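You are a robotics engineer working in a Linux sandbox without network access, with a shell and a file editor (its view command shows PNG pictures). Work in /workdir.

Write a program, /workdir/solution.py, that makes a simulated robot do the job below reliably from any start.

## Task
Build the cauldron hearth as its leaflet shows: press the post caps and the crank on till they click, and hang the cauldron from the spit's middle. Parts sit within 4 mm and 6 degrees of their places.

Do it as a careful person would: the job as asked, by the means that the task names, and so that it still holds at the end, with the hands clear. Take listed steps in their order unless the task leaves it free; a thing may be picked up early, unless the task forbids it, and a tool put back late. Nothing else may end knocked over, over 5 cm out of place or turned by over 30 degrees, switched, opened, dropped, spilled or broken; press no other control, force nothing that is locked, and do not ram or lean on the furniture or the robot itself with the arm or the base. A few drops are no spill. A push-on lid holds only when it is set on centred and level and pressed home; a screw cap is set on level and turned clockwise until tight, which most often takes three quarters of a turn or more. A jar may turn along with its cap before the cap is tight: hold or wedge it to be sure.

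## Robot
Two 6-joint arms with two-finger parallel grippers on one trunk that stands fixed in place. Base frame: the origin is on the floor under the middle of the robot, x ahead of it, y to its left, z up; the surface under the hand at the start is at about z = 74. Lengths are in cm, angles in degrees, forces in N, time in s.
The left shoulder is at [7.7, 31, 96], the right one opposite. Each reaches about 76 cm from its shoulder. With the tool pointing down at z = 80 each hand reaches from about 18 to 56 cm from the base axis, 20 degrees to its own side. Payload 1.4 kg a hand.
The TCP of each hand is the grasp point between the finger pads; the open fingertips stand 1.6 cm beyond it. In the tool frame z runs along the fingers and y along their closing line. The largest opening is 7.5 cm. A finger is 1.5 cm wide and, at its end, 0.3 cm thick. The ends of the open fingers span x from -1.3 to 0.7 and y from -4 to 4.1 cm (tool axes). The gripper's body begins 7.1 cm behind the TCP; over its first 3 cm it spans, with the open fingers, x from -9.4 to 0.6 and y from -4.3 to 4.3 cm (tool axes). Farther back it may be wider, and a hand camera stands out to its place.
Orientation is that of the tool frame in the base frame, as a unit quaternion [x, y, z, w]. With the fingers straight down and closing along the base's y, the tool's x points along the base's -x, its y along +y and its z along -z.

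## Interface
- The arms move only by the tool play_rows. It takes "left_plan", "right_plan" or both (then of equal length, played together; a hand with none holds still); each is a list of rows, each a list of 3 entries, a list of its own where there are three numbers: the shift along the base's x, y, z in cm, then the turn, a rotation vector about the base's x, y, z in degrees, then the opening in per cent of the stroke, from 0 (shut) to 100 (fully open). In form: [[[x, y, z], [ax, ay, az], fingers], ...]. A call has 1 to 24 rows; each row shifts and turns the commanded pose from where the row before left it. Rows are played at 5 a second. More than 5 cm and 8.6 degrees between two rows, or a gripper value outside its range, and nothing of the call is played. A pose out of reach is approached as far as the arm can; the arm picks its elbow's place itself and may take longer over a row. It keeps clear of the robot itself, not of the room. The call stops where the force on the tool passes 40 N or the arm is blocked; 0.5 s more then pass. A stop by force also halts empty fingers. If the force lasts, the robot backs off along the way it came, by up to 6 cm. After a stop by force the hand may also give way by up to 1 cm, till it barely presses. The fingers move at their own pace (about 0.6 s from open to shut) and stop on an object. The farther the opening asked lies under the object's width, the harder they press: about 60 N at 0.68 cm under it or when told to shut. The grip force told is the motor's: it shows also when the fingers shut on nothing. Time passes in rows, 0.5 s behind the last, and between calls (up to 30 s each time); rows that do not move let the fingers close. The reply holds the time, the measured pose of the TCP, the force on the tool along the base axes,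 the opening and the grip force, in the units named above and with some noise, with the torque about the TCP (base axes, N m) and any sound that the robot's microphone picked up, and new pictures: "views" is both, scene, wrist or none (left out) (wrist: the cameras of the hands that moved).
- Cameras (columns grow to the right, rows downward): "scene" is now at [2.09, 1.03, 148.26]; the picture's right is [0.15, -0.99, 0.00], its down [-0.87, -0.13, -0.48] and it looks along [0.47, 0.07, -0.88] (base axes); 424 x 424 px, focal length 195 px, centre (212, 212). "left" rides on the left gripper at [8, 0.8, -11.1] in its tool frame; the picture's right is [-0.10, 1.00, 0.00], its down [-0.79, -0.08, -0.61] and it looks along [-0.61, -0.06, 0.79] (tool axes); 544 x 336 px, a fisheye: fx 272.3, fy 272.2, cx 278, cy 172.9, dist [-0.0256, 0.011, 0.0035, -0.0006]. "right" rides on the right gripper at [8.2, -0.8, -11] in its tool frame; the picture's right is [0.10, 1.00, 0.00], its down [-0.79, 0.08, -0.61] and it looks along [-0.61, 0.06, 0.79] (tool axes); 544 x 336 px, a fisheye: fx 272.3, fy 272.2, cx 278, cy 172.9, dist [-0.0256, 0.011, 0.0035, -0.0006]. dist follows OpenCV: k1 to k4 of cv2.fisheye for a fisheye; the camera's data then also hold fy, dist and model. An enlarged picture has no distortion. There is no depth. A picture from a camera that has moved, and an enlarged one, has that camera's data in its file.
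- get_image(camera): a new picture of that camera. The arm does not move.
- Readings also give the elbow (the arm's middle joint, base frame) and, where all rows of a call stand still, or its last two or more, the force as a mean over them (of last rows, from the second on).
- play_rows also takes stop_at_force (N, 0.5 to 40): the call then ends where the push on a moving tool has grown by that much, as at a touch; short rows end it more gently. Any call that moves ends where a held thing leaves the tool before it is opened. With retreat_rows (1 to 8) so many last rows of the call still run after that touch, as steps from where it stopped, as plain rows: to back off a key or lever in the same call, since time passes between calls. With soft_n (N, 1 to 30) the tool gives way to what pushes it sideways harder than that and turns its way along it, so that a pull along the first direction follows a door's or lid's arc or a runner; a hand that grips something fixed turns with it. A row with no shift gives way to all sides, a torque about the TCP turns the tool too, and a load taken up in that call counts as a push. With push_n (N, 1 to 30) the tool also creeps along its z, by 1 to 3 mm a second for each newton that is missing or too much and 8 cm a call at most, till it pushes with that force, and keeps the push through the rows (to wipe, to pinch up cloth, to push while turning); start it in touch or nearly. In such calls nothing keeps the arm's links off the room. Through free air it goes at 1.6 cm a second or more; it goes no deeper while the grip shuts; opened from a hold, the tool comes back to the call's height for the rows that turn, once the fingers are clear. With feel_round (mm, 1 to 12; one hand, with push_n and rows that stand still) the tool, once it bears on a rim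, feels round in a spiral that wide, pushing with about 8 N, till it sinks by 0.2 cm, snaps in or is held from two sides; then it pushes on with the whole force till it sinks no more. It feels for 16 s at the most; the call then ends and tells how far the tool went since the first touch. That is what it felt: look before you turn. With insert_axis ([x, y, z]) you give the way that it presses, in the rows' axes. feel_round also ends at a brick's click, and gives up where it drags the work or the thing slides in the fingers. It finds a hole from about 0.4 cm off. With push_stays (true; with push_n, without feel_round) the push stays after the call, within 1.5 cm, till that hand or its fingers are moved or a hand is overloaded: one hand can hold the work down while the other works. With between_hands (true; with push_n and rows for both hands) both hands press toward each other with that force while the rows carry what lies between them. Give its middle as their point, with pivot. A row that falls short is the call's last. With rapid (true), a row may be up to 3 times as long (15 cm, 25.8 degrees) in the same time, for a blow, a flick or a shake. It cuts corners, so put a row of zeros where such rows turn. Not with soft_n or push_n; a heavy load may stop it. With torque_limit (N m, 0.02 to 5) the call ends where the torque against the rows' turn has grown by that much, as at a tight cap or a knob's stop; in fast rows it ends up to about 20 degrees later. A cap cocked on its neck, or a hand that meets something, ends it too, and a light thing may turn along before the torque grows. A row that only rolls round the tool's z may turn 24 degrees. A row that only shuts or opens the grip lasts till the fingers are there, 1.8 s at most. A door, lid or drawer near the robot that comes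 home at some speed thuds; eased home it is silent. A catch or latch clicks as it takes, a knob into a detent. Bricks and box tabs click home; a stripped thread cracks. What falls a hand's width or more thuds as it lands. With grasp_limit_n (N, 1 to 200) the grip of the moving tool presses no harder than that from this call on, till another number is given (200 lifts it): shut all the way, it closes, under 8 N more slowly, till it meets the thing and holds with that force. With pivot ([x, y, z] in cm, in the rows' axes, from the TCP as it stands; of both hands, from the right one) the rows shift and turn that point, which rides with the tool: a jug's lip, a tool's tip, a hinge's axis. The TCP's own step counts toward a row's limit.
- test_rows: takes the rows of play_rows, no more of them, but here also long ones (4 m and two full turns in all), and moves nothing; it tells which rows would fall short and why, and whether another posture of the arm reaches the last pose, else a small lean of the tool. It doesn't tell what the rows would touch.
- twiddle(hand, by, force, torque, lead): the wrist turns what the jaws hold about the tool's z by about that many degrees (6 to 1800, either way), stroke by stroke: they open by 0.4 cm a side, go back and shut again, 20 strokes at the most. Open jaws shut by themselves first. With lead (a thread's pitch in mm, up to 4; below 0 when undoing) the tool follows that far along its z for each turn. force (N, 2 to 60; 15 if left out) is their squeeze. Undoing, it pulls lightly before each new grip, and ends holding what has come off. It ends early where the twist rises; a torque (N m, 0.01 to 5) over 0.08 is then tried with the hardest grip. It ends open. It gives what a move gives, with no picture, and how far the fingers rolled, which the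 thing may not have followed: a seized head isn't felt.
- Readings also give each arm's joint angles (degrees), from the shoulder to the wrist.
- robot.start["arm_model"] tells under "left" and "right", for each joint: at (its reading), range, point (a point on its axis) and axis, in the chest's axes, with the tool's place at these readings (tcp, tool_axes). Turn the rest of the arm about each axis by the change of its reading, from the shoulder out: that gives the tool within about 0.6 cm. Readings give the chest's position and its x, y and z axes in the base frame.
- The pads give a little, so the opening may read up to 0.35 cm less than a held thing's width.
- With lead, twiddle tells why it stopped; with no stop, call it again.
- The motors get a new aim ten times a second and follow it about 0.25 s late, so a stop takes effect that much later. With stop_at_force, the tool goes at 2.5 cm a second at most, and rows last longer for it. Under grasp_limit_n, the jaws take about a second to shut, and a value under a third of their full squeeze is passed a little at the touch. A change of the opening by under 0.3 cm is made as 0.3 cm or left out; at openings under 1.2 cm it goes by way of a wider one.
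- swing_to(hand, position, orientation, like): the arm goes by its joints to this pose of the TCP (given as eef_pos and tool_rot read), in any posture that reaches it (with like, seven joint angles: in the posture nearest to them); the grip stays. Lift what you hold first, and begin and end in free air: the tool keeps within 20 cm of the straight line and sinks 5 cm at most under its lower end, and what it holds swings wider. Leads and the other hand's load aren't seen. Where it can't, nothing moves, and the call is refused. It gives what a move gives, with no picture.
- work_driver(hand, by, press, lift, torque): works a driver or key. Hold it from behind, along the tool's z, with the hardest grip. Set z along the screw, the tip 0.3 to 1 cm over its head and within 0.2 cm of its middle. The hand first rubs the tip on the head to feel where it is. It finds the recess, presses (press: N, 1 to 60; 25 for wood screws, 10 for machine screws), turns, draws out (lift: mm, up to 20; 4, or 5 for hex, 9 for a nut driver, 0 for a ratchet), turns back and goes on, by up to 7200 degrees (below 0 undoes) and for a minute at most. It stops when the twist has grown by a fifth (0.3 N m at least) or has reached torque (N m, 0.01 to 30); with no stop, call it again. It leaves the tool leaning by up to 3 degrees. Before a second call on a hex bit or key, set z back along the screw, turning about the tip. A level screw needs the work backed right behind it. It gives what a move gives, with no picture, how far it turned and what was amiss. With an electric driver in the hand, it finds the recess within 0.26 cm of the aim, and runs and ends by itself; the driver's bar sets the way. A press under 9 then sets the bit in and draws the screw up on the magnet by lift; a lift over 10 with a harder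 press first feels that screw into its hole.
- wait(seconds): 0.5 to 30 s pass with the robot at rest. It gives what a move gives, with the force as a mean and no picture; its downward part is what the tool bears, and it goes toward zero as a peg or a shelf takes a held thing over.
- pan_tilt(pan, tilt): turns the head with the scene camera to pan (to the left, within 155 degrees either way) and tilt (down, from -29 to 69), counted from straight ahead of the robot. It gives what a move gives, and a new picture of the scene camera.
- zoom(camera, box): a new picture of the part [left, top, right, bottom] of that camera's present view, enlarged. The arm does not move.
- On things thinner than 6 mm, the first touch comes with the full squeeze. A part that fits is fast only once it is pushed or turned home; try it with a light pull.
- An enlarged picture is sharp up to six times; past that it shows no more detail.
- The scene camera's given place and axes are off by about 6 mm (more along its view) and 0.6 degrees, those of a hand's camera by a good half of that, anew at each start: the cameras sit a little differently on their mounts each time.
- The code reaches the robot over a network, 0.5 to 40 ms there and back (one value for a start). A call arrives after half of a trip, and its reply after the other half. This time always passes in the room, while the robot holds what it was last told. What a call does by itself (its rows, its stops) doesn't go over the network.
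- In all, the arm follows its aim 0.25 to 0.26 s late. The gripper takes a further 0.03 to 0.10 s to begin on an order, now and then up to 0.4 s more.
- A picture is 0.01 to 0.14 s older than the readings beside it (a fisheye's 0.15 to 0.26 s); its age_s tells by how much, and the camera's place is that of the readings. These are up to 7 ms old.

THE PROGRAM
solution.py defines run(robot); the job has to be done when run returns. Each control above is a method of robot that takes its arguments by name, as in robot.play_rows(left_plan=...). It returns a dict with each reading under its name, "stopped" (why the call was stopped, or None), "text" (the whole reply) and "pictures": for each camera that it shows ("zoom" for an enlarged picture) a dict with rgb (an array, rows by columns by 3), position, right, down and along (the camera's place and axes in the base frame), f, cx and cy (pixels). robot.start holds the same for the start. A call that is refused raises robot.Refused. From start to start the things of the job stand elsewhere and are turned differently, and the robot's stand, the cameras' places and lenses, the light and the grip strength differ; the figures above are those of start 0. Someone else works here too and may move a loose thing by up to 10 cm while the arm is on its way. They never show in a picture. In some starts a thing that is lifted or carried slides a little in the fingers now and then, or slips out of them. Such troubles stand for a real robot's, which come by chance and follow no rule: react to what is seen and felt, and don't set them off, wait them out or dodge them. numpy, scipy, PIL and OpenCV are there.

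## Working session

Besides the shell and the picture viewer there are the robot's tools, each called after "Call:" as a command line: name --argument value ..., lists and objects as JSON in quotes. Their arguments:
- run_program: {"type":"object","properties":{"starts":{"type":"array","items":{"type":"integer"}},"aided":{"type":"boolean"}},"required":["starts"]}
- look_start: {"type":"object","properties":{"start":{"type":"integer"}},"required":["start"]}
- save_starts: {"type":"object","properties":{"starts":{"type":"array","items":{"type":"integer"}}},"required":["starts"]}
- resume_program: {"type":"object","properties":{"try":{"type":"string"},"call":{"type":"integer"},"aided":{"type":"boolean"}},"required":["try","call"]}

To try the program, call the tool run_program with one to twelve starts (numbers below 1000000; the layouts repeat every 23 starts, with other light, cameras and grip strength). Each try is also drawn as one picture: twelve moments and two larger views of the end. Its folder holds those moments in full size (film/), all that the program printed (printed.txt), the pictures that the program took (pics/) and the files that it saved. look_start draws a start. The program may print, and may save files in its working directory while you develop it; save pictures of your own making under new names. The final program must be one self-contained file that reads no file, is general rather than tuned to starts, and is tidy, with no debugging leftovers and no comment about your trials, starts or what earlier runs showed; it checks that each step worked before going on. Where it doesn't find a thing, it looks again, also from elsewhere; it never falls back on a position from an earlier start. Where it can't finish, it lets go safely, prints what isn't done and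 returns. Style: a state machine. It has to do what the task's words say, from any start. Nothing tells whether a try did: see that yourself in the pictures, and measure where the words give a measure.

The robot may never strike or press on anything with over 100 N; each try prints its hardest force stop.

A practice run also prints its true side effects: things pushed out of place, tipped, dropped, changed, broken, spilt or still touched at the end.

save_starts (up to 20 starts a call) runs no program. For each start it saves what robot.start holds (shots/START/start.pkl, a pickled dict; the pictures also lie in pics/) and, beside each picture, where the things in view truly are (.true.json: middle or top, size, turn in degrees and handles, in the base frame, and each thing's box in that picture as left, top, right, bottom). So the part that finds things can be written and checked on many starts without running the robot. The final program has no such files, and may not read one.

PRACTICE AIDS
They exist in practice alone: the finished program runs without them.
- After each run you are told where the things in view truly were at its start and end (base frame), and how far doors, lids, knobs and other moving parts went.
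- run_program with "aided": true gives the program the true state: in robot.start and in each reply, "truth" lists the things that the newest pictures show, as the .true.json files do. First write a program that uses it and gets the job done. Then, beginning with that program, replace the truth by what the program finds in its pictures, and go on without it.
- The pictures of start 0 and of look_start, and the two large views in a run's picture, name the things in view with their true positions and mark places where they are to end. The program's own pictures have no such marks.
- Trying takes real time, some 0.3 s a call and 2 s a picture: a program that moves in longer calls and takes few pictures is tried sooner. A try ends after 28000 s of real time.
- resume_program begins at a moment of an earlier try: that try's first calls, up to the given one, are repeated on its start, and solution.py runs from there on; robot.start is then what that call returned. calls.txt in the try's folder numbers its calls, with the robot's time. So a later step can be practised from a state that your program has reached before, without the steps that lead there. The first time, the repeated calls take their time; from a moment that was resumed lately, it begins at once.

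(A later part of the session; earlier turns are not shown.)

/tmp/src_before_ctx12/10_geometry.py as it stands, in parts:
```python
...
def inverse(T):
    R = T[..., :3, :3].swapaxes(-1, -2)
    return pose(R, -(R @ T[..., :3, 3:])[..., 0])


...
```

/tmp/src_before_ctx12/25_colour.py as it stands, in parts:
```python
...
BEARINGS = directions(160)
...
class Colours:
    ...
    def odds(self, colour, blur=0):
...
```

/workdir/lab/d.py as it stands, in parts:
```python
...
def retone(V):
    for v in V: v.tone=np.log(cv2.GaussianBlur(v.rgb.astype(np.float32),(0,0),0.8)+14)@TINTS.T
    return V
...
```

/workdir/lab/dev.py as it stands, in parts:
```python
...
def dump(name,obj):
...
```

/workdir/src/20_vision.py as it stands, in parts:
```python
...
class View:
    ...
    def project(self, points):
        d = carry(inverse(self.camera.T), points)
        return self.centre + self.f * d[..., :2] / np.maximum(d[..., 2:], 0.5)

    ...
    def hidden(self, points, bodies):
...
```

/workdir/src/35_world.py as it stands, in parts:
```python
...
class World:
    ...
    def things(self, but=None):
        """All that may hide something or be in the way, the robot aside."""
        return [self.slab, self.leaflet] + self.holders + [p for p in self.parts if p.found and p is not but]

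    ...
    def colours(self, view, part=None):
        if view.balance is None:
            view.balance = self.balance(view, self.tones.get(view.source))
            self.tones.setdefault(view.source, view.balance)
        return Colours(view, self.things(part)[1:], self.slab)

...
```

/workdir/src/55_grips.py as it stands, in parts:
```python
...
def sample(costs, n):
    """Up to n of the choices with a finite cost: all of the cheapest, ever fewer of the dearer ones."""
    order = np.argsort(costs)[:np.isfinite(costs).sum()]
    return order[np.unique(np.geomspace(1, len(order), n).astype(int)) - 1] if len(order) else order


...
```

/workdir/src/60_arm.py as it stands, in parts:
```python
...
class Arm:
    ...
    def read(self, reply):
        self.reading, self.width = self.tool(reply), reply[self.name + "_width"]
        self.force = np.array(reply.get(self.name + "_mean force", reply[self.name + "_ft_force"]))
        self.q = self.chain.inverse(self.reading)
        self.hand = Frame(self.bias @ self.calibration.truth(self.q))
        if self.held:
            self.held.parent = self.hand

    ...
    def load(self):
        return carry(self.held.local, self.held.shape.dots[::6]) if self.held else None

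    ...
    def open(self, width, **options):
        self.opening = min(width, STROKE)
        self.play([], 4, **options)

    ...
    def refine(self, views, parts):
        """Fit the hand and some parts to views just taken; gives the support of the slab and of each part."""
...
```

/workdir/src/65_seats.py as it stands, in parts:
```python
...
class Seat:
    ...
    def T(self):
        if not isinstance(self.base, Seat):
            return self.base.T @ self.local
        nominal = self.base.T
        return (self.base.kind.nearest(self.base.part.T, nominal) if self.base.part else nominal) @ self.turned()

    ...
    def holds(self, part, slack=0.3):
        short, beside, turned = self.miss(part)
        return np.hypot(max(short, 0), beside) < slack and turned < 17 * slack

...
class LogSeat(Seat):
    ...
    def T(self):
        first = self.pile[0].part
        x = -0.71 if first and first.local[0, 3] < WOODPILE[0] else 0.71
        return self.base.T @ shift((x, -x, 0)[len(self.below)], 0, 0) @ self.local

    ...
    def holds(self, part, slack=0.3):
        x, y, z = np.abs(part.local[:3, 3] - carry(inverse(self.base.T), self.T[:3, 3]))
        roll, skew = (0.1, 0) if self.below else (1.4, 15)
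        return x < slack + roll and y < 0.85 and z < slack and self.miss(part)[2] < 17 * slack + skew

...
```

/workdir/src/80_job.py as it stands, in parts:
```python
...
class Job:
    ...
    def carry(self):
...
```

```bash
cd /workdir && cat src/35_world.py; cat lab/dev.py
```

```text
# ---------------------------------------------------------------- what stands on the table

SLAB_TOP, RELIEF_CELL = 77.1, 0.1
KEY_HEIGHTS = {"brew": 2.3, "black": 0.0}
BRICK_STEPS = ((0, 1.5), (0, 3), (2.2, 0), (2.2, 1.5), (2.2, -1.5), (4.4, 0))
LEAFLET_SIZE, LEAFLET_LEAN = (42.0, 30.5), 27.0


def varied(worth, ways, n):
    """The n best, counting against each the better ones that lie the same way up."""
    order = np.argsort(-worth)
    way = ways[order]
    rank = np.array([(way[:i] == w).sum() for i, w in enumerate(way)])
    return order[np.argsort(0.02 * rank - worth[order])[:n]]


def relief(blocks):
    """A map of heights round the slab, with some upright blocks on the table."""
    steps = np.arange(-36 + RELIEF_CELL / 2, 36, RELIEF_CELL)
    heights = np.full((len(steps), len(steps)), TABLE_Z)
    for block in blocks:
        low, high = block.points.min(0), block.points.max(0)
        inside = np.ix_(*[(steps > low[k]) & (steps < high[k]) for k in (0, 1)])
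        heights[inside] = np.maximum(heights[inside], high[2])
    return heights


class Part(Frame):
    """A part of the kit; its parent is the slab, or the hand that holds it. origin is where it last lay."""

    def __init__(self, kind, parent, local=None):
        super().__init__(pose() if local is None else local, parent, kind.shape, 0.05)
        self.kind, self.seat, self.backing, self.origin = kind, None, 0.0, self.local
        self.found = self.sure = local is not None
        self.doubt = spread((0.3, 0.3, 0.05), (0.5, 0.5 if kind.name == "post" else 4, 3))

    @property
    def middle(self):
        return carry(self.T, self.shape.centre)


class World:
    """The slab, the things fixed around it and the parts."""

    def __init__(self, kinds):
        self.kinds, self.rng, self.tones = kinds, np.random.default_rng(0), {}
        self.clicked = False
        self.slab = slab = Frame(shift(45, 0, SLAB_TOP), shape=slab_shape())
        self.holders = [Frame(pose(), slab, shape, 0.1) for shape in holder_shapes()]
        self.relief = relief([box(*BOARD_EDGES, (TABLE_Z, BOARD_Z), "board"), slab.shape.solids[0]]
                             + [holder.shape.solids[0] for holder in self.holders])
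        width, height = LEAFLET_SIZE
        self.leaflet = Frame(pose(turn(EY, LEAFLET_LEAN), (16, 0, TABLE_Z)), slab,
                             Shape([box((0, 0.4), (-width / 2, width / 2), (0, height), "paper")]), 0.3)
        racked = [("post", np.eye(3), (7.8, 30, BOARD_Z)), ("post", turn(EZ, 90), (7.8, 24.2, BOARD_Z)),
                  ("spit", turn(EY, 90), (-3, -30, -0.6)), ("crank", ALONG_Y, (-2.5, -19, -1.4)),
                  ("big gear", ALONG_Y, (7, -23.9, 0.3)), ("little gear", ALONG_Y, (7, -18.4, -0.45))]
        racked += [("log", turn(EZ, 12 * k) @ ALONG_Y, (-13.8, 9.5 * k, -1.5)) for k in (1, 0, -1)]
        self.parts = [Part(kinds[name], slab, pose(R, p)) for name, R, p in racked]
        self.parts += [Part(kinds[name], slab)
                       for name in ("cauldron", "pumpkin", "toadstool", "cap", "cap", "flame", "ring")]

    def things(self, but=None):
        """All that may hide something or be in the way, the robot aside."""
        return [self.slab, self.leaflet] + self.holders + [p for p in self.parts if p.found and p is not but]

    def headroom(self):
        """How high the parts may stand whose places aren't known."""
        return max([p.kind.height for p in self.parts if not p.found], default=0.0)

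    def level(self, points):
        """Height of the table, the board, the slab or a holder under these points."""
        cells = (carry(inverse(self.slab.T), points)[..., :2] / RELIEF_CELL + len(self.relief) / 2).astype(int)
        cells = np.clip(cells, 0, len(self.relief) - 1)
        return SLAB_TOP + self.relief[cells[..., 0], cells[..., 1]]

    def on_table(self, points):
        x, y, _ = np.moveaxis(carry(inverse(self.slab.T), points), -1, 0)
        behind = carry(inverse(self.leaflet.T), points)
        screened = (behind[..., 0] > -0.5) & (np.abs(behind[..., 1]) < LEAFLET_SIZE[0] / 2 + 3)
        return (x > TABLE_FRONT - 0.5) & (x < 30) & (np.abs(y) < 56) & ~screened

    def balance(self, view, usual):
        """The tone that the board has in this view, judged from all the bare ground in it."""
        pixels = np.stack(np.meshgrid(*[np.linspace(8, n - 8, 22) for n in view.size]), -1).reshape(-1, 2)
        pixels = pixels[view.rays(pixels)[:, 2] < -0.15]
        tones = []
        for colour, z in (("slab", 0), ("board", BOARD_Z), ("table", TABLE_Z)) if len(pixels) else ():
            points = view.at_height(pixels, SLAB_TOP + z + 0.1)
            x, y, _ = carry(inverse(self.slab.T), points).T
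            use = (np.abs(self.level(points) - SLAB_TOP - z) < 0.1) & self.on_table(points)
            use &= (colour != "table") | (np.abs(y) > 33) | (x > 15)
            use[use] = ~view.hidden(points[use], self.things())
            if use.any():
                tones += list(view.sample(pixels[use]) - PALETTE[colour][0])
        tones = np.reshape(tones, (-1, 3))
        if usual is not None:
            tones = tones[np.abs(tones - usual)[:, 1:].max(1) < 0.15]
        if len(tones) < 25:
            return usual
        return np.float32([np.percentile(tones[:, 0], 65), *np.median(tones[:, 1:], axis=0)])

    def colours(self, view, part=None):
        if view.balance is None:
            view.balance = self.balance(view, self.tones.get(view.source))
            self.tones.setdefault(view.source, view.balance)
        return Colours(view, self.things(part)[1:], self.slab)

    def find_slab(self, view):
        """Lay the slab on the dark grey oblong that its edges and joints fit best."""
        steps = np.arange(-80, 81) / 2
        grid = np.stack(np.meshgrid(steps, steps, [0.0], indexing="ij"), -1)[:, :, 0]
        guesses, given = [], view.camera.T
        for yaw in range(-30, 31, 6):
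            points = carry(pose(turn(EZ, yaw), (45, 0, SLAB_TOP)), grid)
            warmth = view.sample(view.project(points)).sum(2)
            contrast = cv2.blur(warmth, (61, 43)) - cv2.blur(warmth, (49, 31))
            contrast[np.hypot(grid[..., 0], grid[..., 1]) > 25] = -9
            best = np.unravel_index(contrast.argmax(), contrast.shape)
            guesses.append((-contrast[best], yaw, points[best]))
        for _, yaw, point in sorted(guesses, key=lambda g: g[0])[:5]:
            self.slab.T, view.camera.T = pose(turn(EZ, yaw), point), given
            free = [Free(self.slab, spread((2, 2, 0.001), (0.001, 0.001, 5))), Free(view.camera, spread(0.6, 0.2))]
            for reach in (27, 9):
                edges = [Edges(view, self.slab, [])]
                take_shift(edges, best_shift(edges, reach), free[0])
            if fit([(view, self.slab)], free, [], (10, 8, 6, 4, 3, 2), 700)[0].support() > 0.6:
                return True
        return False

    def find_camera(self, view, far_off):
        """The support, pose and covariance of the camera that has this view of the slab.

        The joints look alike a brick farther on, so a camera that may be far off is tried there too."""

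        def settle(T, reaches):
            view.camera = Frame(T)
            free = Free(view.camera, spread(1, 4))
            for reach in reaches:
                edges = [Edges(view, self.slab, [])]
                take_shift(edges, best_shift(edges, reach), free)
            edges = fit([(view, self.slab)], [free], self.things(), (12, 9, 7, 5, 3, 2), 600)
            return support(edges), view.camera.T, free.covariance

        given = view.camera.T
        fits = [settle(given, (20, 9))]
        if far_off:
            fits += [settle(given @ pose(turn(EZ, roll)), (60, 9)) for roll in range(-8, 9, 2)]
        for _ in range(3 * far_off):
            backing, best, _ = max(fits, key=lambda f: f[0])
            fits += [settle(shift(k * self.slab.T[:3, :2] @ step) @ best, ()) for step in BRICK_STEPS for k in (1, -1)]
            if max(f[0] for f in fits) < backing + 0.03:
                break
        return max(fits, key=lambda f: f[0])

    def find_leaflet(self, view):
        """Stand the leaflet where pale paper meets the table along its foot and its lower sides."""
        half = LEAFLET_SIZE[0] / 2
        border = [(0, y, 0, 0, -1) for y in np.linspace(1 - half, half - 1, 14)]
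        border = np.array(border + [(0, k * half, z, k, 0) for k in (1, -1) for z in np.arange(1, 8)])
        outward = np.c_[np.zeros(len(border)), border[:, 3:]]
        places = np.stack(np.meshgrid(np.arange(13, 30, 0.5), np.arange(-16, 16, 0.5), [TABLE_Z]), -1).reshape(-1, 3)
        tints = (view.tone - view.balance - np.float32(PALETTE["slab"][0]))[..., 1:]
        strange = np.minimum(np.linalg.norm(tints, axis=2), 0.3)
        best = (-np.inf, None)
        for yaw in range(-24, 25, 2):
            R = turn(EZ, yaw) @ turn(EY, LEAFLET_LEAN)
            rims = [carry(self.slab.T, places[:, None] + (border[:, :3] + k * outward) @ R.T) for k in (0.5, -0.5)]
            outside, inside = [view.sample(view.project(rim), strange).sum(1) for rim in rims]
            i = (outside - inside).argmax()
            best = max(best, (outside[i] - inside[i], pose(R, places[i])), key=lambda b: b[0])
        self.leaflet.local = best[1]

    def drop(self, kind, R, p):
        """The same poses, lowered or raised till they rest on the ground, and how odd each would be."""
        points = kind.skin.points[::2] @ R.transpose(0, 2, 1) + p[:, None]
        level = self.level(points)
        slant = np.arccos(np.minimum((R[:, 2] @ kind.ups.T).max(1), 1))
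        oddness = np.minimum(slant / 0.3, 1) * np.where(np.ptp(level, axis=1) > 0, 0.02, 0.12)
        oddness += 0.06 * (R[:, 2] @ kind.rests[0] < 0.8) * kind.stands
        return p + np.outer((level - points[..., 2]).max(1), EZ), oddness

    def is_aloft(self, kind, T):
        points = carry(T, kind.skin.points)
        return (points[:, 2] - self.level(points)).min() > 1

    def search(self, part, maps, spot, reach=0.8):
        """The few poses of a part about a spot that best agree with the colours in some views."""
        kind, rng = part.kind, self.rng
        centre = kind.shape.centre

        def rate(R, middle, lift, blur):
            p, oddness = self.drop(kind, R, middle - R @ centre)
            p = p + np.outer(lift, EZ)
            worth = sum(m.score(kind.skin, R, p, blur)[0] for m in maps) / len(maps) / kind.skin.area
            return worth - oddness - 0.15 * lift, p

        R = [turn(EZ, rng.uniform(0, 360)) @ turn_onto(kind.rests[i % len(kind.rests) * (i % 3 > 0)], EZ)
             for i in range(500)]
        R = np.concatenate([R, Rotation.random(400, rng).as_matrix()])
        middle, lift = spot + rng.normal(0, reach / 2, (len(R), 3)), np.zeros(len(R))
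        worth, p = rate(R, middle, lift, 0.4)
        for keep, size, blur in ((48, 1.0, 0.3), (32, 0.7, 0.3), (24, 0.5, 0.15), (16, 0.3, 0.1), (12, 0.2, 0.0),
                                 (12, 0.1, 0.0), (12, 0.05, 0.0)):
            best = np.repeat(varied(worth, kind.way_up(R), keep), 30)
            noise = rng.normal(0, size, (len(best), 7)) * (np.arange(len(best)) % 30 > 0)[:, None]
            noise[:, 3:5] *= rng.random((len(best), 1)) < 0.5
            R = Rotation.from_rotvec(noise[:, 3:6] * 0.6 / max(1, kind.shape.radius / 4)).as_matrix() @ R[best]
            middle = middle[best] + noise[:, :3] * 0.7
            lift = np.maximum(lift[best] + 0.6 * noise[:, 6] * (len(maps) > 1), 0)
            worth, p = rate(R, middle, lift, blur)
            best = worth.reshape(-1, 30).argmax(1) + 30 * np.arange(keep)
            R, middle, lift, worth, p = R[best], middle[best], lift[best], worth[best], p[best]
        poses = []
        for i in np.argsort(-worth):
            T = pose(R[i], p[i])
            if worth[i] > 0.1 and worth[i] > worth.max() - 0.15 and all(kind.apart(T, U) > 0.3 for U in poses):
                poses.append(T)
        return poses[:6]

    def leanings(self, kind, T, maps):
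        """Poses about T, tilted this way and that, which agree with the colours in some views.

        They rest on the ground, unless T is well above it."""
        R = Rotation.from_rotvec(self.rng.normal(0, 0.25, (600, 3))).as_matrix() @ T[:3, :3]
        p = carry(T, kind.shape.centre) + self.rng.normal(0, 0.25, (len(R), 3)) - R @ kind.shape.centre
        if not self.is_aloft(kind, T):
            p = self.drop(kind, R, p)[0]
        return pose(R, p)[np.argsort(-sum(m.score(kind.skin, R, p)[0] for m in maps))[:50]]

    def overturnings(self, part, T, views):
        """The few ways to point a round part's axis, about its bulk at T, that bring its edges near those in some views."""
        skin = part.kind.skin
        bulk = skin.points[skin.colours == part.kind.keys[0]].mean(0)
        R = np.array([turn_onto(EZ, axis) for axis in directions(500)])
        poses, worth = pose(R, carry(T, bulk) - R @ bulk), []
        for part.T in poses:
            edges = [Edges(view, part, [], 70) for view in views]
            for e in filter(len, edges):
                e.measure(12)
            worth.append(support(edges, 0.1))
        return poses[np.argsort(worth)[-8:]]

    def flips(self, part, views, hands=()):
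        """Turn a part the other way round if the views clearly speak for that; tells whether it did."""
        flip, before, evidence = part.kind.flip, part.local, []
        if flip is None:
            return False
        for part.local in (before, before @ flip):
            edges = fit([(v, part) for v in views], [Free(part, spread(0.2, 4)), *hands], self.things(), (8, 5, 3), 500)
            evidence.append(sum(e.evidence(flip) + 6 * e.support() for e in edges if len(e)))
            for hand in hands:
                hand.reset()
        flipped = evidence[1] > evidence[0] + 0.65
        if not flipped:
            part.local = before
        return flipped

    def locate(self, part, maps, spot, guesses=(), reach=0.8):
        """Set a part to its likeliest pose about a spot; returns its colour agreement and edge support."""
        views, others = [m.view for m in maps], self.things(part)
        hands = [Free(view.camera.parent, view.doubt) for view in views[1:]]

        def settle(T):
            part.T = T
            free = Free(part, spread((0.3, 0.3, 0.1 * len(maps)), 6))
            edges = fit([(v, part) for v in views], [free] + hands, others, (12, 8, 5, 3)[-2 - len(maps):], 200)
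            R, p = part.T[None, :3, :3], part.T[None, :3, 3]
            area, whole = np.sum([m.score(part.kind.skin, R, p) for m in maps], axis=0).ravel()
            backing = support(edges) * min(1, 1.5 * sum(map(len, edges)) / (sum(e.own for e in edges) + 1))
            points = carry(part.T, part.kind.skin.points)
            sunk = (np.minimum(self.level(points), SLAB_TOP + BOARD_Z) - points[:, 2]).max()
            backing -= 0.3 * np.clip(sunk - 0.35, 0, 0.6)
            oddness = self.drop(part.kind, R, p)[1][0]
            worth = area / len(maps) / part.kind.skin.area + 0.5 * len(maps) * backing - oddness
            result = worth, area / whole, backing, part.T, free.covariance + spread(0.2, 2)
            for hand in hands:
                hand.reset()
            return result

        aloft = [T for T in guesses if self.is_aloft(part.kind, T)]
        guesses = [*guesses, *(U for T in aloft for U in self.leanings(part.kind, T, maps)[:8])]
        origin = self.slab.T @ part.origin
        if np.linalg.norm(carry(origin, part.shape.centre) - spot) < 3:
            guesses.append(origin)
        fits = [(-9, 0.0, 0.0, part.T, part.doubt)] + [settle(T) for T in [*guesses, *self.search(part, maps, spot, reach)]]
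        _, _, backing, T, _ = max(fits, key=lambda f: f[0])
        if hands and backing > 0.2:
            fits += [settle(T @ pose(turn(EZ, a))) for a in part.kind.phases]
            if part.kind.round and backing < 0.7:
                fits += [settle(U) for U in self.overturnings(part, T, views)]
            for leaning in self.leanings(part.kind, T, maps):
                _, _, backing, best, _ = max(fits, key=lambda f: f[0])
                if backing < 0.75:
                    fits += [settle(leaning), settle(nudge(best, self.rng.normal(0, 0.08, 6)))]
        _, agreement, backing, part.T, part.doubt = max(fits, key=lambda f: f[0])
        if hands and self.flips(part, views, hands):
            _, agreement, backing, part.T, part.doubt = settle(part.T)
        rivals = [p for p in self.parts if p.found and p is not part and (p.kind is part.kind or not p.seat)]
        vacant = all(np.linalg.norm(p.middle - part.middle) > 1.2 for p in rivals)
        return agreement, backing * (vacant and self.on_table(part.middle))

    def spots(self, part, colours):
        """Places in a view where a part may lie, the likeliest first."""
        kind = part.kind
        spots = [s for key in kind.keys for s in colours.spots(key, SLAB_TOP + KEY_HEIGHTS.get(key, -1.1), kind.skin.area)]
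        return [point for _, point in sorted(spots, key=lambda s: -s[0]) if self.on_table(point)]




# ================= development wrapper (not part of the final program)
import pickle,time,os,traceback,sys
from PIL import Image
np.set_printoptions(precision=2,suppress=True,linewidth=190)
NAME={'flame':'flame light','ring':'fire ring','toadstool':'little toadstool','pumpkin':'little pumpkin','cap':'post cap','cauldron':'hook cauldron','log':'fire log','post':'forked post','spit':'spit bar','big gear':'big spit gear','little gear':'little spit gear','crank':'spit crank'}
class D: n=0;arm=None;truth={};log=[];job=None;pics=0;verbose=1;t0=time.time();state='';ctx='';maps=0
def say(*a,v=1):
    line=' '.join(' '.join(('%.2f'%x if isinstance(x,float) else str(x)) for x in a).replace('[ ','[').replace(' ]',']').split())
    open('full.txt','a').write('%d %s\n'%(D.n,line))
    if v<=D.verbose: __import__('builtins').print(D.n,line)
def print(*a): say(*a,v=0)
class Proxy:
    def __init__(s,r): s._r=r;s.start=r.start;s.Refused=r.Refused
    def __getattr__(s,name):
        def f(**kw):
            r=getattr(s._r,name)(**kw);D.n+=1
            if 'truth' in r: D.truth=r['truth']
            if name=='play_rows':
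                extra=[l for l in r['text'].split('\n') if not l.startswith(('left_','right_','chest','head','time','truth','stops so far')) and 'joints allow' not in l]
                if extra: say('  >',' | '.join(extra)[:260],v=2)
            return r
        return f
def true_of(part):
    t=[t for t in D.truth if t['name']==NAME[part.kind.name]]
    return min(t,key=lambda t:np.linalg.norm(t['centre']-part.middle)) if t else None
def vs_truth(part):
    t=true_of(part)
    if not t: return ''
    w=D.job.world;tilt=angle(part.T[:3,2],EZ)
    e=part.middle+D.off-t['centre'];a=D.job.arm if part.parent is not w.slab else D.arm;r=part.middle-(a.hand.T@a.calibration.mount)[:3,3] if a else EZ
    return 'e %s tilt %.1f/%s ray %.1f%%'%(e,tilt,t['tilt'],100*(e@r)/(r@r))
D.off=np.zeros(3)
def draw(view,edges,size=400):
    k=size/max(view.rgb.shape[:2]);im=cv2.resize((255*(view.rgb/255.)**.8).astype(np.uint8),None,fx=k,fy=k,interpolation=cv2.INTER_AREA)
    for e in edges:
        if e.view is view and len(e):
            good=np.abs(e.miss())<1.5 if hasattr(e,'found') else np.ones(len(e),bool)
            for p,g in zip(e.pixels[::2],good[::2]): cv2.circle(im,tuple(np.round(((p+.5)*k-.5)*16).astype(int)),12,(0,255,255) if g else (255,0,255),-1,cv2.LINE_AA,4)
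    cv2.putText(im,'%d %s'%(D.n,D.state),(4,14),0,.45,(255,255,0));return im
def snap(views,bodies):
    os.makedirs('dbg',exist_ok=True)
    for i,v in enumerate(views):
        E=[Edges(v,b,D.job.world.things()) for b in bodies]
        for e in E:
            if len(e): e.measure(3)
        Image.fromarray(draw(v,E)).save('dbg/%04d_%d.jpg'%(D.n,i),quality=88)
def wrap(cls,name):
    def deco(f):
        old=getattr(cls,name);setattr(cls,name,lambda s,*a,**k:f(old,s,*a,**k))
    return deco
@wrap(Arm,'refine')
def _(old,s,views,parts,*a,**k):
    os.makedirs('see',exist_ok=True);V=[]
    for m in views: v=View.__new__(View);v.__dict__=dict(m.__dict__,tone=None);v.__dict__.pop('light',0);V.append(v)
    if D.truth: dump('see/%04d.pkl'%D.n,(s,V,parts,true_of(parts[0]),D.off,D.state))
    D.arm=s;h,l=s.hand.T.copy(),[p.local.copy() for p in parts];r=old(s,views,parts,*a,**k);snap(views,[s.world.slab]+parts)
    x=twist(parts[0].local,l[0]);j=D.job
    say('  see',parts[0].kind.name,np.array(r),'h %.2f'%gap(s.hand.T,h)[0],'p %.2f %.1f'%gap(parts[0].local,l[0]),vs_truth(parts[0]),v=2);return r
@wrap(Arm,'read')
def _(old,s,r):
    old(s,r);j=D.job
    D.log.append((D.n,s.name,D.state,s.q,s.command,s.force,np.array(r[s.name+'_torque']),s.width))
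    if j and D.state=='press' and s is not j.arm: say('   other',twist(s.hand.T,j.anchor)[:3],'F',s.force.round(1),v=3)
    if j and j.part is not None and s.held is j.part and D.state in('insert','push','press','swing','release','hang','roll_aside'):
        T=j.part.kind.nearest(j.seat.T,j.part.T);x=twist(j.part.T@shift(j.seat.tip),T@shift(j.seat.tip))
        say('   at',x[:3],np.degrees(x[3:]).round(1),'F',s.force.round(1),'w',s.width,v=3)
@wrap(Calibration,'learn')
def _(old,s,q,c,cov):
    x=twist(c,s.truth(q)@s.mount);old(s,q,c,cov);say('  cal',q.round(),x[:3],np.degrees(x[3:]),v=3)
def dump(name,obj):
    class P(pickle.Pickler):
        def persistent_id(s,o):
            if isinstance(o,Proxy) or getattr(o,'__name__','')=='f': return ('robot',)
            if isinstance(o,Kind): return ('kind',o.name)
            for k in D.job.world.kinds.values():
                if o is k.shape: return ('shape',k.name)
            if isinstance(o,type) and o.__name__ in globals() and globals()[o.__name__] is o and o.__module__==Frame.__module__: return ('class',o.__name__)
    with open(name,'wb') as f: P(f).dump(obj)
def load(name,robot,K):
    class U(pickle.Unpickler):
        def persistent_load(s,i): return robot if i[0]=='robot' else K[i[1]] if i[0]=='kind' else K[i[1]].shape if i[0]=='shape' else globals()[i[1]]
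    return U(open(name,'rb')).load()
@wrap(Finder,'inspect')
def _(old,s,part):
    D.keep=[];r=old(s,part);say('inspect',part.kind.name,r,np.array(D.last),part.middle.round(1),vs_truth(part),v=2);return r
@wrap(World,'locate')
def _(old,s,part,maps,spot,*a,**k):
    r=D.last=old(s,part,maps,spot,*a,**k)
    if len(maps)>1:
        snap([m.view for m in maps],[part]);os.makedirs('loc',exist_ok=True);V=[]
        for m in maps: v=View.__new__(View);v.__dict__=dict(m.view.__dict__,tone=None);v.__dict__.pop('light',0);V.append(v)
        dump('loc/%04d.pkl'%D.n,(s,part,V,spot,true_of(part),D.off))
    else: say('  guess',part.kind.name,np.array(r),part.middle.round(1),v=3)
    return r
@wrap(Seat,'miss')
def _(old,s,part):
    D.miss=old(s,part)
    if D.state=='check': say('  miss',np.array(D.miss),v=2)
    return D.miss
_plan=plan_pick
def plan_pick(arms,part,seat,*more):
    r=_plan(arms,part,seat,*more)
    if r: a,k,t=r;G=part.kind.grips;say('plan',part.kind.name,a.name,'w',G.widths[k],'pad',carry(G.poses[k,0],(0,0,.9)).round(1),'z',(part.T@G.poses[k,t])[:3,2].round(1),'off',G.stand_offs[k],v=2)
    return r
def run(robot):
    px=Proxy(robot);D.verbose=CFG.get('v',1)
    if CFG.get('resume'):
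        job,name,D.n,D.off=load(CFG['resume'],px,make_kinds());job.__dict__.pop('recover',0);job.__dict__.pop('report',0);job.__dict__.pop('give_up',0);state=getattr(job,CFG.get('state',name))
        fresh=make_seats(job.world)
        for a,b in zip(job.seats,fresh):
            b.part,b.turn,b.clicked=a.part,a.turn,a.clicked
            if a.part: a.part.seat=b
            if job.seat is a: job.seat=b
        job.seats=fresh
        for b in fresh:
            if b.part: b.rest(b.part)
        for k,v in dict(anchor=None,tries=0).items(): job.__dict__.setdefault(k,v)
        job.robot=px;job.finder.surveyed=True;job.finder.__dict__.setdefault('in_vain',[])
        for p in job.world.parts: p.__dict__.setdefault('origin',p.local);p.__dict__.setdefault('backing',1.0)
        for a in job.arms: a.__dict__.setdefault('grip',None);a.__dict__.setdefault('contact',np.zeros(3))
        job.world.__dict__.setdefault('clicked',False)
    else: job=Job(px);state=job.survey
    D.job=job;os.makedirs('ck',exist_ok=True)
    if 'only' in CFG: job.seats=[s for i,s in enumerate(job.seats) if i in CFG['only']]
    if 'prep' in CFG: state=CFG['prep'](job,state) or state
    def traced(state):
        def f():
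            D.state=state.__name__;t=time.time()
            if D.state in CFG.get('stop',()): return None
            if D.state in('choose','inspect','carry','insert','hang','push','recover'): dump('ck/%04d_%s.pkl'%(D.n,D.state),(job,D.state,D.n,D.off))
            nxt=state()
            if D.state=='survey' and D.truth:
                t0=[t for t in D.truth if t['name']=='spit crank']
                if t0: D.off=np.r_[np.array(t0[0]['centre'][:2])+(1.1,21)-job.world.slab.T[:2,3],0]
            if D.state=='check' and job.part.seat:
                t=true_of(job.part);say('placed',job.part.kind.name,'miss',np.array(D.miss),'true off',(np.array(t['centre'])-D.off-carry(job.seat.T,job.part.shape.centre)).round(1) if t else '','%ds'%(time.time()-D.t0),v=2)
            else: say('-',D.state,'%.0fs'%(time.time()-t),v=2)
            return traced(nxt) if nxt else None
        return f
    job.recover=traced(job.recover)
    job.give_up=traced(job.give_up)
    try: job.run(traced(state))
    except Exception: print(traceback.format_exc()[-1200:])
    pickle.dump(D.log,open('log.pkl','wb'));say('end','%ds'%(time.time()-D.t0))
```

```bash
cd /workdir && ls runs | tr '\n' ' ' | tail -c 1500; echo; for r in runs/04[0-3]*; do echo $r $(ls $r/see 2>/dev/null | wc -l); done | tr '\n' ';'; echo; grep -n -A12 "^7[56][0-9] " runs/043_start16/full.txt | grep -v "   at\|^[0-9]* at" | head -40 | cut -c1-200
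```

```text
002_start0 003_start0 004_start0 005_start30 005_start7 006_start7 007_start7 008_start7 009_start7 010_start7 011_start7 012_start7 013_start23 013_start24 013_start25 013_start26 013_start27 013_start28 013_start29 013_start30 013_start31 013_start32 013_start33 013_start34 014_start7 015_start7 016_start3 017_start3 018_start3 019_start3 020_start3 021_start3 022_start3 023_start3 024_start3 025_start3 026_start3 027_start3 028_start23 028_start27 028_start28 028_start32 029_start27 030_start7 031_start46 031_start47 031_start48 031_start52 031_start53 031_start54 032_start49 032_start50 032_start51 032_start55 032_start56 032_start57 032_start70 032_start75 033_start51 033_start55 033_start70 033_start72 033_start75 033_start77 034_start92 034_start93 034_start94 034_start95 034_start96 034_start97 035_start92 036_start100 036_start101 036_start102 036_start103 036_start98 036_start99 037_start100 037_start102 037_start103 037_start115 037_start116 037_start117 037_start118 037_start119 038_start102 038_start120 038_start121 038_start122 038_start123 038_start124 038_start125 038_start126 039_start116 040_start138 040_start139 040_start140 040_start141 040_start142 040_start143 040_start144 040_start145 040_start146 040_start147 041_start12 041_start13 041_start14 041_start15 041_start16 041_start17 042_start14 042_start17 043_start16 043_start36 043_start37 043_start38 043_start39 043_start40 
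runs/040_start138 0;runs/040_start139 0;runs/040_start140 166;runs/040_start141 159;runs/040_start142 166;runs/040_start143 167;runs/040_start144 152;runs/040_start145 147;runs/040_start146 155;runs/040_start147 152;runs/041_start12 0;runs/041_start13 0;runs/041_start14 0;runs/041_start15 0;runs/041_start16 0;runs/041_start17 0;runs/042_start14 33;runs/042_start17 33;runs/043_start16 176;runs/043_start36 185;runs/043_start37 156;runs/043_start38 172;runs/043_start39 159;runs/043_start40 159;
577:750 at [0.17 -0.68 -0.06] [0.3 -0. -1.] F [-1.2 -1.9 0.] w 3.38
578:751 at [0.2 -0.63 -0.01] [0. -0. -0.8] F [-0.6 -1.2 -0.1] w 3.38
579:752 at [0.25 -0.6 -0.03] [0.1 -0. -0.7] F [-1. -2. 0.1] w 3.38
580:752 - insert 115s
581:753 at [0.11 -0.51 -0.01] [0. -0. -0.9] F [-0.4 -1.7 -0.1] w 3.38
582:754 at [-0.09 -0.27 -0.01] [0.2 -0. -1.1] F [-0.8 -2.8 0.3] w 3.38
583:755 at [-0.02 -0.62 0.04] [-0.1 -0. -1.4] F [-1. -0.9 -0.4] w 3.38
584:755 - push 4s
585:756 at [-0.04 -0.83 0.01] [-0.4 -0. -2.1] F [-1.6 -0.8 0.5] w 3.38
586:757 > heard: thud
587:758 - release 3s
588:759 see little gear [0. 0.35 0.96] h 0.21 p 0.23 0.9
589:762 see little gear [0.9 0.5 0.91] h 0.11 p 0.11 0.8
590:762 miss [-0.16 0.13 1.97]
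591:762 placed little gear miss [-0.16 0.13 1.97] true off 917s
592:762 - choose 0s
593:762 plan crank right w 1.60 pad [2.8 -0.3 -3.] z [0. 0.5 -0.9] off 3.00
594:766 see crank [0. 0.9] h 0.07 p 0.16 1.7 e [-0.12 -0.2 -0.03] tilt 90.6/90 ray 0.1%
595:768 see crank [0. 0.88] h 0.13 p 0.12 0.2 e [-0.13 -0.09 -0.05] tilt 90.7/90 ray 0.3%
596-773 - pick 12s
597-774 see crank [0. 0.91] h 0.05 p 0.08 0.6 e [-0.13 -0.14 0.09] tilt 91.3/90 ray -0.5%
598-775 - carry 2s
599-778 see spit [0.81 0.85] h 0.14 p 0.04 0.2 e [0.03 -0.08 0.01] tilt 89.9/90 ray 0.3%
600-780 see spit [0.82 0.85] h 0.07 p 0.02 0.1 e [0.03 -0.09 0.01] tilt 89.9/90 ray 0.3%
601-785 - steady 8s
602-787 see crank [0.9 0.89 0.98 0.49 0.39] h 0.14 p 0.01 0.8 e [0.01 -0.14 -0.03] tilt 89.4/91 ray 0.2%
603-788 at [-0.08 -2.38 -0.21] [-0. 0.4 0.] F [2.6 -0.3 -0.2] w 1.47
604-790 see crank [0.88 0.92 0.97 0.59 0.36] h 0.10 p 0.02 0.8 e [0.08 -0.07 -0.04] tilt 90.8/90 ray 0.3%
605-791 at [0.06 -1.76 0.24] [-0.2 -0.1 -0.] F [-1.7 0.2 -0.8] w 1.47
606-792 at [0.06 -1.87 0.16] [-0.2 -0. -0.1] F [1.5 -0.4 0.] w 1.47
607-793 at [-0.11 -1.88 -0.22] [-0.2 0.4 -0.1] F [0.6 0.1 -0.1] w 1.47
```

```bash
cd /workdir && cat src/30_kit.py | sed -n 1,226p
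```

```text
# ---------------------------------------------------------------- the kit

# Heights below the slab's top, and the lower edge of the forks above it.
BOARD_Z, TABLE_Z, HOLE_DEPTH, RECESS_DEPTH = -2.2, -3.1, 1.6, 0.6
POST_LENGTH, FORK_DEPTH, CAP_DEPTH = 16.2, 2.0, 0.92
SPIT_HEIGHT, HOOK_HEIGHT = 13.0, 9.2
RECESS, TOADSTOOL_HOLE, PUMPKIN_HOLE = (2.8, 0.0), (-4.8, -3.0), (-4.4, -9.0)
SOCKETS, WOODPILE = ((2.8, 7.5), (2.8, -7.5)), (-4.4, 6.55)
BOARD_EDGES, TABLE_FRONT = ((-18, 12), (-33, 33)), -23.3
ALONG_Y = turn(EX, -90)
# How far along the pads a part may be held, and the drawback of each.
PADS = ((0.4, 0.0), (0.9, 0.4), (1.25, 2.0))


def slab_shape():
    marks = mark(circle(1.88, 0, 12, RECESS))
    for hole in (TOADSTOOL_HOLE, PUMPKIN_HOLE):
        marks += mark(circle(0.54, 0, 12, hole))
    for socket in SOCKETS:
        marks += mark(rectangle(2.06, 1.26, 0, socket))
    holes = [(RECESS, 2.1), (TOADSTOOL_HOLE, 0.8), (PUMPKIN_HOLE, 0.8)] + [(s, 1.4) for s in SOCKETS]
    joints = [((x, y, 0), (x, y + 1, 0)) for x in (4.44, 2.22, 0, -2.22, -6.58) for y in np.arange(-11.5, 11)]
    rows = (7.5, 6.6, 4.4, 2.2, 0, -2.2, -4.4, -6.6, -7.5)
    for i, (far, near) in enumerate(zip(rows, rows[1:])):
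        joints += [((far - 0.2, y, 0), (near + 0.2, y, 0)) for y in np.arange(-9 - 1.5 * (i % 2), 11, 3)]
    for joint in joints:
        if all(np.hypot(p[0] - x, p[1] - y) > r for p in joint for (x, y), r in holes):
            marks += mark(joint, kind=JOINT, closed=False)
    pins = [rod((x, y, 0), (x, y, 2.4), 0.2, "black", 8) for x in (-2.78, -6.02) for y in (8.25, 4.85)]
    return Shape([box((-7.5, 7.5), (-12, 12), (BOARD_Z, 0), "slab")] + pins, marks)


def holder_shapes():
    """The stands and cradles on the board, and the brackets round the slab."""
    blocks = [(7.8, 30, 3.2, 2.4, 1.5), (7.8, 24.2, 2.4, 3.2, 1.5), (7, -18.4, 4.7, 1.9, 1.0),
              (7, -23.9, 6.2, 1.9, 1.0), (-13.3, -17.5, 2.1, 2.1, 1.2), (-12.8, -24, 2.1, 2.1, 1.2),
              (0.4, -30, 1.0, 2.0, 1.7), (-6.6, -30, 1.0, 2.0, 1.7)]
    blocks += [(7 * i, 11.5 * j, 2.4, 2.4, 1.0) for i in (1, -1) for j in (1, -1)]
    return [Shape([prism(rectangle(a, b, 0, (x, y)), (BOARD_Z, BOARD_Z + h), "holder")]) for x, y, a, b, h in blocks]


def bevelled(x, y, z, bevel, colour, centre=(0, 0)):
    """A block whose upper edges are chamfered."""
    layers = [(x, y, z[0]), (x, y, z[1] - bevel), (x - 2 * bevel, y - 2 * bevel, z[1])]
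    return Solid(np.vstack([rectangle(*layer, centre) for layer in layers]), colour)


def flame_shape():
    return Shape([lathe([(1.7, 0), (1.785, 0.085), (1.785, 1.83), (1.635, 1.98)], "white", n=32),
                  lathe([(0.28, 1.98), (0.47, 2.53), (0.28, 3.3), (0, 3.8)], "orange", n=12)])


def ring_shape():
    profile = [(0.63, 0), (1, 0.44), (1, 1.08), (0.6, 1.36)]
    stone = np.vstack([circle(r, z, 12) for r, z in profile]) * (0.5, 0.62, 1) + (2.42, 0, 0)
    base = band([(r, z) for r in (1.92, 2.58) for z in (0, 0.67)], "grey")
    return Shape([Solid(stone @ R.T, "grey") for R in spins(30)] + base)


def log_shape():
    return Shape([lathe([(0.6, -2.7), (0.7, -2.6), (0.7, 2.6), (0.6, 2.7)], "bark")])


def toadstool_shape():
    return Shape([lathe([(0.5, 0), (0.5, 3.55)], "white"),
                  lathe([(1.36, 3.55), (1.36, 3.94), (1.07, 4.55), (0.51, 4.91), (0, 4.96)], "red")])


def pumpkin_shape():
    profile = [(0, 1.75), (1.23, 1.75), (1.41, 1.93), (1.695, 2.43), (1.685, 3.28), (1.335, 3.86), (0.92, 3.95), (0, 3.95)]
    swell = np.array([[0.9], [0.97], [1], [0.97], [0.9]])
    lobe = np.vstack([circle(r, 0, 32)[:5] * swell + z * EZ for r, z in profile])
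    return Shape([lathe([(0.5, 0), (0.5, 1.75)], "holder"), lathe([(0.21, 3.95), (0.21, 4.69)], "black", n=8)]
                 + [Solid(lobe @ R.T, "orange") for R in spins(45)])


def post_shape():
    fork = (POST_LENGTH - FORK_DEPTH, POST_LENGTH)
    prongs = [bevelled(0.55, 1.2, fork, 0.13, "wood", (x, 0)) for x in (0.725, -0.725)]
    return Shape([box((-1, 1), (-0.6, 0.6), (0, fork[0]), "wood")] + prongs)


def cap_shape():
    return Shape([bevelled(2.8, 2.0, (0, 1.34), 0.19, "brass"), ball(0.44, 0.44, (0, 0, 1.8), "brass")],
                 mark(rectangle(2.04, 1.24, 0), -EZ))


def spit_shape():
    """z runs from the middle toward the knob."""
    collars = [(6.42, 0.62, 0.36, 0.25), (-6.42, 0.62, 0.36, 0.25), (0.7, 0.68, 0.31, 0.11),
               (-0.7, 0.68, 0.31, 0.11), (-8.55, 0.62, 0.27, 0.13)]
    solids = [lathe([(0.28, -11.6), (0.4, -11.45), (0.4, 8.8)], "steel", n=16),
              lathe([(0.4, 8.8), (0.8, 9.12), (0.8, 10.31), (0.5, 10.62)], "steel")]
    return Shape(solids + [lathe([(0.4, z - foot), (r, z - top), (r, z + top), (0.4, z + foot)], "steel", n=16)
                           for z, r, foot, top in collars])


def gear_shape(tip, teeth, colour):
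    """The hub and the toothed rim; the spokes are left out."""
    faces, root, window = (-0.395, 0.395), tip - 0.25, tip - 0.74
    tooth = [(root - 0.03, -0.18), (root - 0.03, 0.18), (tip, -0.075), (tip, 0.075)]
    solids = band([(r, z) for r in (window, root) for z in faces], colour, teeth)
    solids += [lathe([(0.75, z) for z in faces], colour, n=20)]
    solids += [prism(tooth, faces, colour, pose(turn(EZ, 360 * (i + 0.5) / teeth))) for i in range(teeth)]
    return Shape(solids, [m for z in faces for m in mark(circle(0.44, z, 16), np.sign(z) * EZ)])


def crank_shape():
    """z leaves the socket's mouth, x runs along the arm."""
    handle = [(0.58, -4.0), (0.79, -3.8), (0.79, -1.73), (0.62, -1.58)]
    return Shape([lathe([(0.8, -1.58), (0.8, 0)], "black"), box((0, 2.92), (-0.47, 0.47), (-1.58, -1.1), "black"),
                  lathe(handle, "red", shift(2.82, 0, 0))], mark(circle(0.42, 0, 16)))


def cauldron_shape():
    """The bail spans y, the hook opens toward x."""
    belly = [(1.77, 0), (2.3, 0.5), (2.73, 1.27), (2.82, 2.1), (2.65, 3.01), (2.19, 3.93)]
    rim = [(2.05, 3.93), (2.19, 3.93), (2.49, 4.26), (2.49, 4.49), (2.05, 4.49)]
    half = [(2.6, 4.19), (2.26, 5.49), (1.31, 6.45), (0, 6.8)]
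    hook = [(0, 6.8), (-0.71, 7.88), (-0.73, 9.06), (-0.55, 9.57), (-0.11, 9.82), (0.38, 9.72), (0.65, 9.35), (0.88, 8.71)]
    lines = [[(0, side * y, z) for y, z in half] for side in (1, -1)] + [[(x, 0, z) for x, z in hook]]
    wires = [rod(a, b, 0.2, "black", 8) for line in lines for a, b in zip(line, line[1:])]
    return Shape([lathe(belly, "black"), lathe([(2.05, 3.93), (2.05, 4.16)], "brew")] + band(rim, "black") + wires,
                 mark(circle(2.02, 4.17)))


def spins(step, axis=EZ):
    return [turn(axis, a) for a in np.arange(0, 360, step)]


class Kind:
    """One sort of part.

    keys are the colours to look for; twins are the turns that leave it looking the same; rests are the
    directions that point up when it lies still; pinches are (point, closing line, width, drawback);
    phases are the turns about z that only its finer features tell apart, and flip is a half turn of that sort."""

    def __init__(self, name, shape, keys, twins, rests, pinches, phases=(), flip=None):
        self.name, self.shape, self.keys, self.phases, self.flip = name, shape, keys.split(), phases, flip
        self.twins = np.array(twins)
        self.round = len(twins) > 2
        self.rests = unit(rests)
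        self.ups = np.concatenate([self.rests @ R.T for R in self.twins])
        self.stands = self.rests[0, 2] > 0.9 and self.twins[:, 2, 2].min() > 0
        self.skin = Skin(shape)
        self.height = np.ptp(shape.points @ self.rests.T, axis=0).max()
        self.pinches = pinches

    @cached_property
    def grips(self):
        return self.grips_at(self.pinches)

    def grips_at(self, pinches):
        rolls = pose(np.array(spins(10, EY)))
        grips = [(pose(turn_onto(EY, line), point) @ roll @ shift(0, 0, -pad), width, drawback + shallow)
                 for point, line, width, drawback in pinches for pad, shallow in PADS for roll in rolls]
        return Grips(self, *map(np.array, zip(*grips))).workable()

    def spun(self, T):
        """Pose T, and for a round part the turns of it that its finer features may call for."""
        return [T] + [T @ pose(turn(EZ, a)) for a in self.phases if self.round]

    def way_up(self, R):
        """Which of the rests each of these turns is nearest to."""
        return (R[:, 2] @ self.ups.T).argmax(1) % len(self.rests)

    def nearest(self, T, like):
        """The twin of pose T that is turned most like another pose."""
        R = T[:3, :3] @ self.twins
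        R = R[(R * like[:3, :3]).sum((1, 2)).argmax()]
        return pose(turn_onto(like[:3, 2], R[:, 2]) @ like[:3, :3] if self.round else R, T[:3, 3])

    def apart(self, A, B):
        """How far (cm) two poses differ, once twins are allowed for."""
        marks = self.shape.centre + self.shape.radius / 2 * np.vstack([np.eye(3), -np.eye(3)])
        return float(np.linalg.norm(carry(self.nearest(B, A), marks) - carry(A, marks), axis=1).max())


def make_kinds():
    whirl, half_turns, alone = spins(15), spins(180), [np.eye(3)]
    both_ways = whirl + [turn(EX, 180) @ R for R in whirl]
    sides = [EX, -EX, EY, -EY]

    def across(z, width, drawback=0.0, lines=(EY,), x=0.0):
        return [((x, 0, z), line, width, drawback) for line in lines]

    def end_for_end(z):
        return pose(turn(EX, 180), 2 * z * EZ)

    def gear(name, tip, teeth, colour):
        width = 2 * tip - 0.16
        return Kind(name, gear_shape(tip, teeth, colour), colour, both_ways, [EZ, EY],
                    across(0, width) + across(0.4, width, 0.5), np.arange(1, 4) * 90 / teeth)

    all_round = [R @ EY for R in spins(30)]
    kinds = [
        Kind("flame", flame_shape(), "white", whirl, [EZ, EX, (1, 0, -0.97)],
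             across(1.2, 3.55) + across(1.5, 3.55, 0.5) + across(2.95, 0.9, 4)),
        Kind("ring", ring_shape(), "grey", whirl, [EZ, -EZ],
             across(0.7, 5.75) + across(0.95, 5.75, 0.5) + across(0.75, 1.0, 4, [EX], 2.43), (8, 15, 22)),
        Kind("log", log_shape(), "bark", both_ways, [EX], across(0, 5.4, 0, [EZ]) + across(0, 1.4)),
        Kind("toadstool", toadstool_shape(), "red", whirl, [EZ, (1, 0, 0.24)],
             across(3.72, 2.72) + across(2.6, 1.0, 1.5)),
        Kind("pumpkin", pumpkin_shape(), "orange", whirl, [EZ, (1, 0, 0.5), EX, (1, 0, -0.6), (1, 0, -1.35)],
             across(2.95, 3.35) + across(0.7, 1.0, 2), (11, 22, 34)),
        Kind("post", post_shape(), "wood", half_turns, sides,
             [p for z in np.arange(4, 14.1, 2) for p in across(z, 1.2, z / 3 - 1) + across(z, 2.0, z / 3 - 1, [EX])],
             flip=end_for_end(POST_LENGTH / 2)),
        Kind("spit", spit_shape(), "steel", whirl, [(1, 0, -0.01)],
             [p for z in (-3.6, -2.2, 2.2, 3.6) for p in across(z, 0.8, abs(z - 1.5) / 4)], flip=end_for_end(-0.5)),
        Kind("cap", cap_shape(), "brass", half_turns,
             [EZ] + sides + [(0, 1, -0.68), (0, -1, -0.68), (1, 0, -1.05), (-1, 0, -1.05)],
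             across(0.7, 2.8, 0, [EX]) + across(0.7, 2.0) + across(1.0, 2.0, 0.5) + across(1.0, 2.8, 0.5, [EX])
             + across(1.85, 0.86, 6, all_round[:6]), flip=end_for_end(0.65)),
        gear("big gear", 2.595, 28, "brass"),
        gear("little gear", 1.795, 20, "copper"),
        Kind("crank", crank_shape(), "red", alone, [EY, -EY, (0.7, 0, 1), (0.4, 0, -1)],
             across(-0.55, 1.6, 0, all_round) + across(-2.8, 1.6, 1, all_round, 2.82)),
        Kind("cauldron", cauldron_shape(), "brew black", alone,
             [EZ, (1, 0, -0.3), (-1, 0, -0.3), (0, 1, -0.36), (0, -1, -0.36)],
             across(2.1, 5.62, 0, all_round) + across(4.35, 4.96, 1, all_round)
             + [p for x, z in ((-0.66, 9.32), (-0.55, 9.57), (-0.33, 9.7)) for p in across(z, 0.38, 0, (EY, -EY), x)],
             range(20, 360, 20), pose(turn(EZ, 180)))]
    return {kind.name: kind for kind in kinds}
```

```bash
cd /workdir && cat > /tmp/cs.py <<'E'
exec(open('/workdir/lab/d.py').read())
import sys,pickle
print=__import__('builtins').print
out=[]
for run in sys.argv[2:]:
    for f in sorted(glob.glob('/workdir/runs/%s/see/*.pkl'%run)):
        n=int(f[-8:-4])
        arm,V,parts,t,off,st=load(f,None,K)
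        if st not in('check','review'): continue
        retone(V);w=arm.world;part=parts[0];v=V[0]
        b=arm.refine(V,parts)[1]
        cm=w.colours(v,part)
        sk=part.kind.skin;T=part.T
        eye=carry(inverse(T),v.camera.T[:3,3])
        shown=sk.shown[((eye-sk.points.mean(0))@BEARINGS.T).argmax()].copy()
        P=carry(T,sk.points);px=v.project(P)
        shown*=v.holds(px,2)&~v.hidden(P,w.things(part))
        like=np.zeros(len(P));odds=np.zeros(len(P))
        for c in sk.palette:
            k=sk.colours==c
            odds[k]=v.sample(px[k]/2,cm.odds(c))
        a=(odds*shown).sum()/(shown.sum()+1e-6)
        e=np.linalg.norm(part.middle+off-t['centre']) if t else -1
        out.append((run,n,st,part.kind.name,b,a,shown.sum()/sk.area,e))
pickle.dump(out,open(sys.argv[1],'wb'))
E
(python3 /tmp/cs.py /tmp/cs1.pkl 043_start16 043_start36 043_start37 040_start140 040_start141 040_start142 040_start143 &  python3 /tmp/cs.py /tmp/cs2.pkl 043_start38 043_start39 043_start40 040_start144 040_start145 040_start146 040_start147; wait) 2>&1 | tail -5
python3 - <<'E'
import pickle,numpy as np
O=pickle.load(open('/tmp/cs1.pkl','rb'))+pickle.load(open('/tmp/cs2.pkl','rb'))
for k in sorted({o[3] for o in O}):
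    R=[o for o in O if o[3]==k and o[4]>.45]
    a=np.array([o[5] for o in R]);b=np.array([o[4] for o in R])
    print(k,len(R),'agree',np.sort(a)[:5].round(2),np.median(a).round(2),'back',np.sort(b)[:5].round(2),np.median(b).round(2))
print([ (o[0][4:],o[1],o[3],*np.round(o[4:],2)) for o in O if o[3]=='little gear' and o[0]=='043_start16'])
E
```

```text
big gear 27 agree [0.5  0.53 0.53 0.54 0.55] 0.63 back [0.51 0.64 0.64 0.66 0.69] 0.85
cap 58 agree [0.28 0.36 0.38 0.44 0.46] 0.64 back [0.79 0.82 0.83 0.84 0.85] 0.9
cauldron 26 agree [0.17 0.24 0.26 0.29 0.31] 0.5 back [0.77 0.81 0.81 0.81 0.81] 0.84
crank 43 agree [0.45 0.47 0.48 0.49 0.5 ] 0.67 back [0.83 0.84 0.84 0.84 0.84] 0.91
flame 27 agree [0.03 0.09 0.1  0.14 0.15] 0.26 back [0.91 0.91 0.91 0.92 0.92] 0.95
little gear 27 agree [-0.08 -0.06  0.04  0.22  0.22] 0.43 back [0.5  0.59 0.63 0.64 0.65] 0.78
log 55 agree [0.19 0.19 0.19 0.2  0.2 ] 0.37 back [0.51 0.57 0.58 0.58 0.64] 0.88
post 28 agree [0.55 0.55 0.57 0.61 0.62] 0.69 back [0.94 0.95 0.95 0.95 0.95] 0.97
pumpkin 27 agree [0.57 0.6  0.6  0.64 0.67] 0.72 back [0.89 0.91 0.91 0.91 0.91] 0.93
ring 27 agree [0.1  0.18 0.23 0.23 0.26] 0.44 back [0.64 0.65 0.65 0.66 0.67] 0.76
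spit 14 agree [0.35 0.44 0.47 0.49 0.54] 0.6 back [0.72 0.75 0.76 0.79 0.81] 0.83
toadstool 27 agree [0.33 0.46 0.47 0.49 0.51] 0.59 back [0.92 0.92 0.92 0.92 0.93] 0.95
[('start16', 759, 'little gear', np.float64(0.35), np.float64(-0.04), np.float64(0.71), np.float64(-1.0)), ('start16', 762, 'little gear', np.float64(0.5), np.float64(-0.06), np.float64(0.8), np.float64(-1.0)), ('start16', 937, 'little gear', np.float64(0.59), np.float64(-0.08), np.float64(0.57), np.float64(-1.0))]
```

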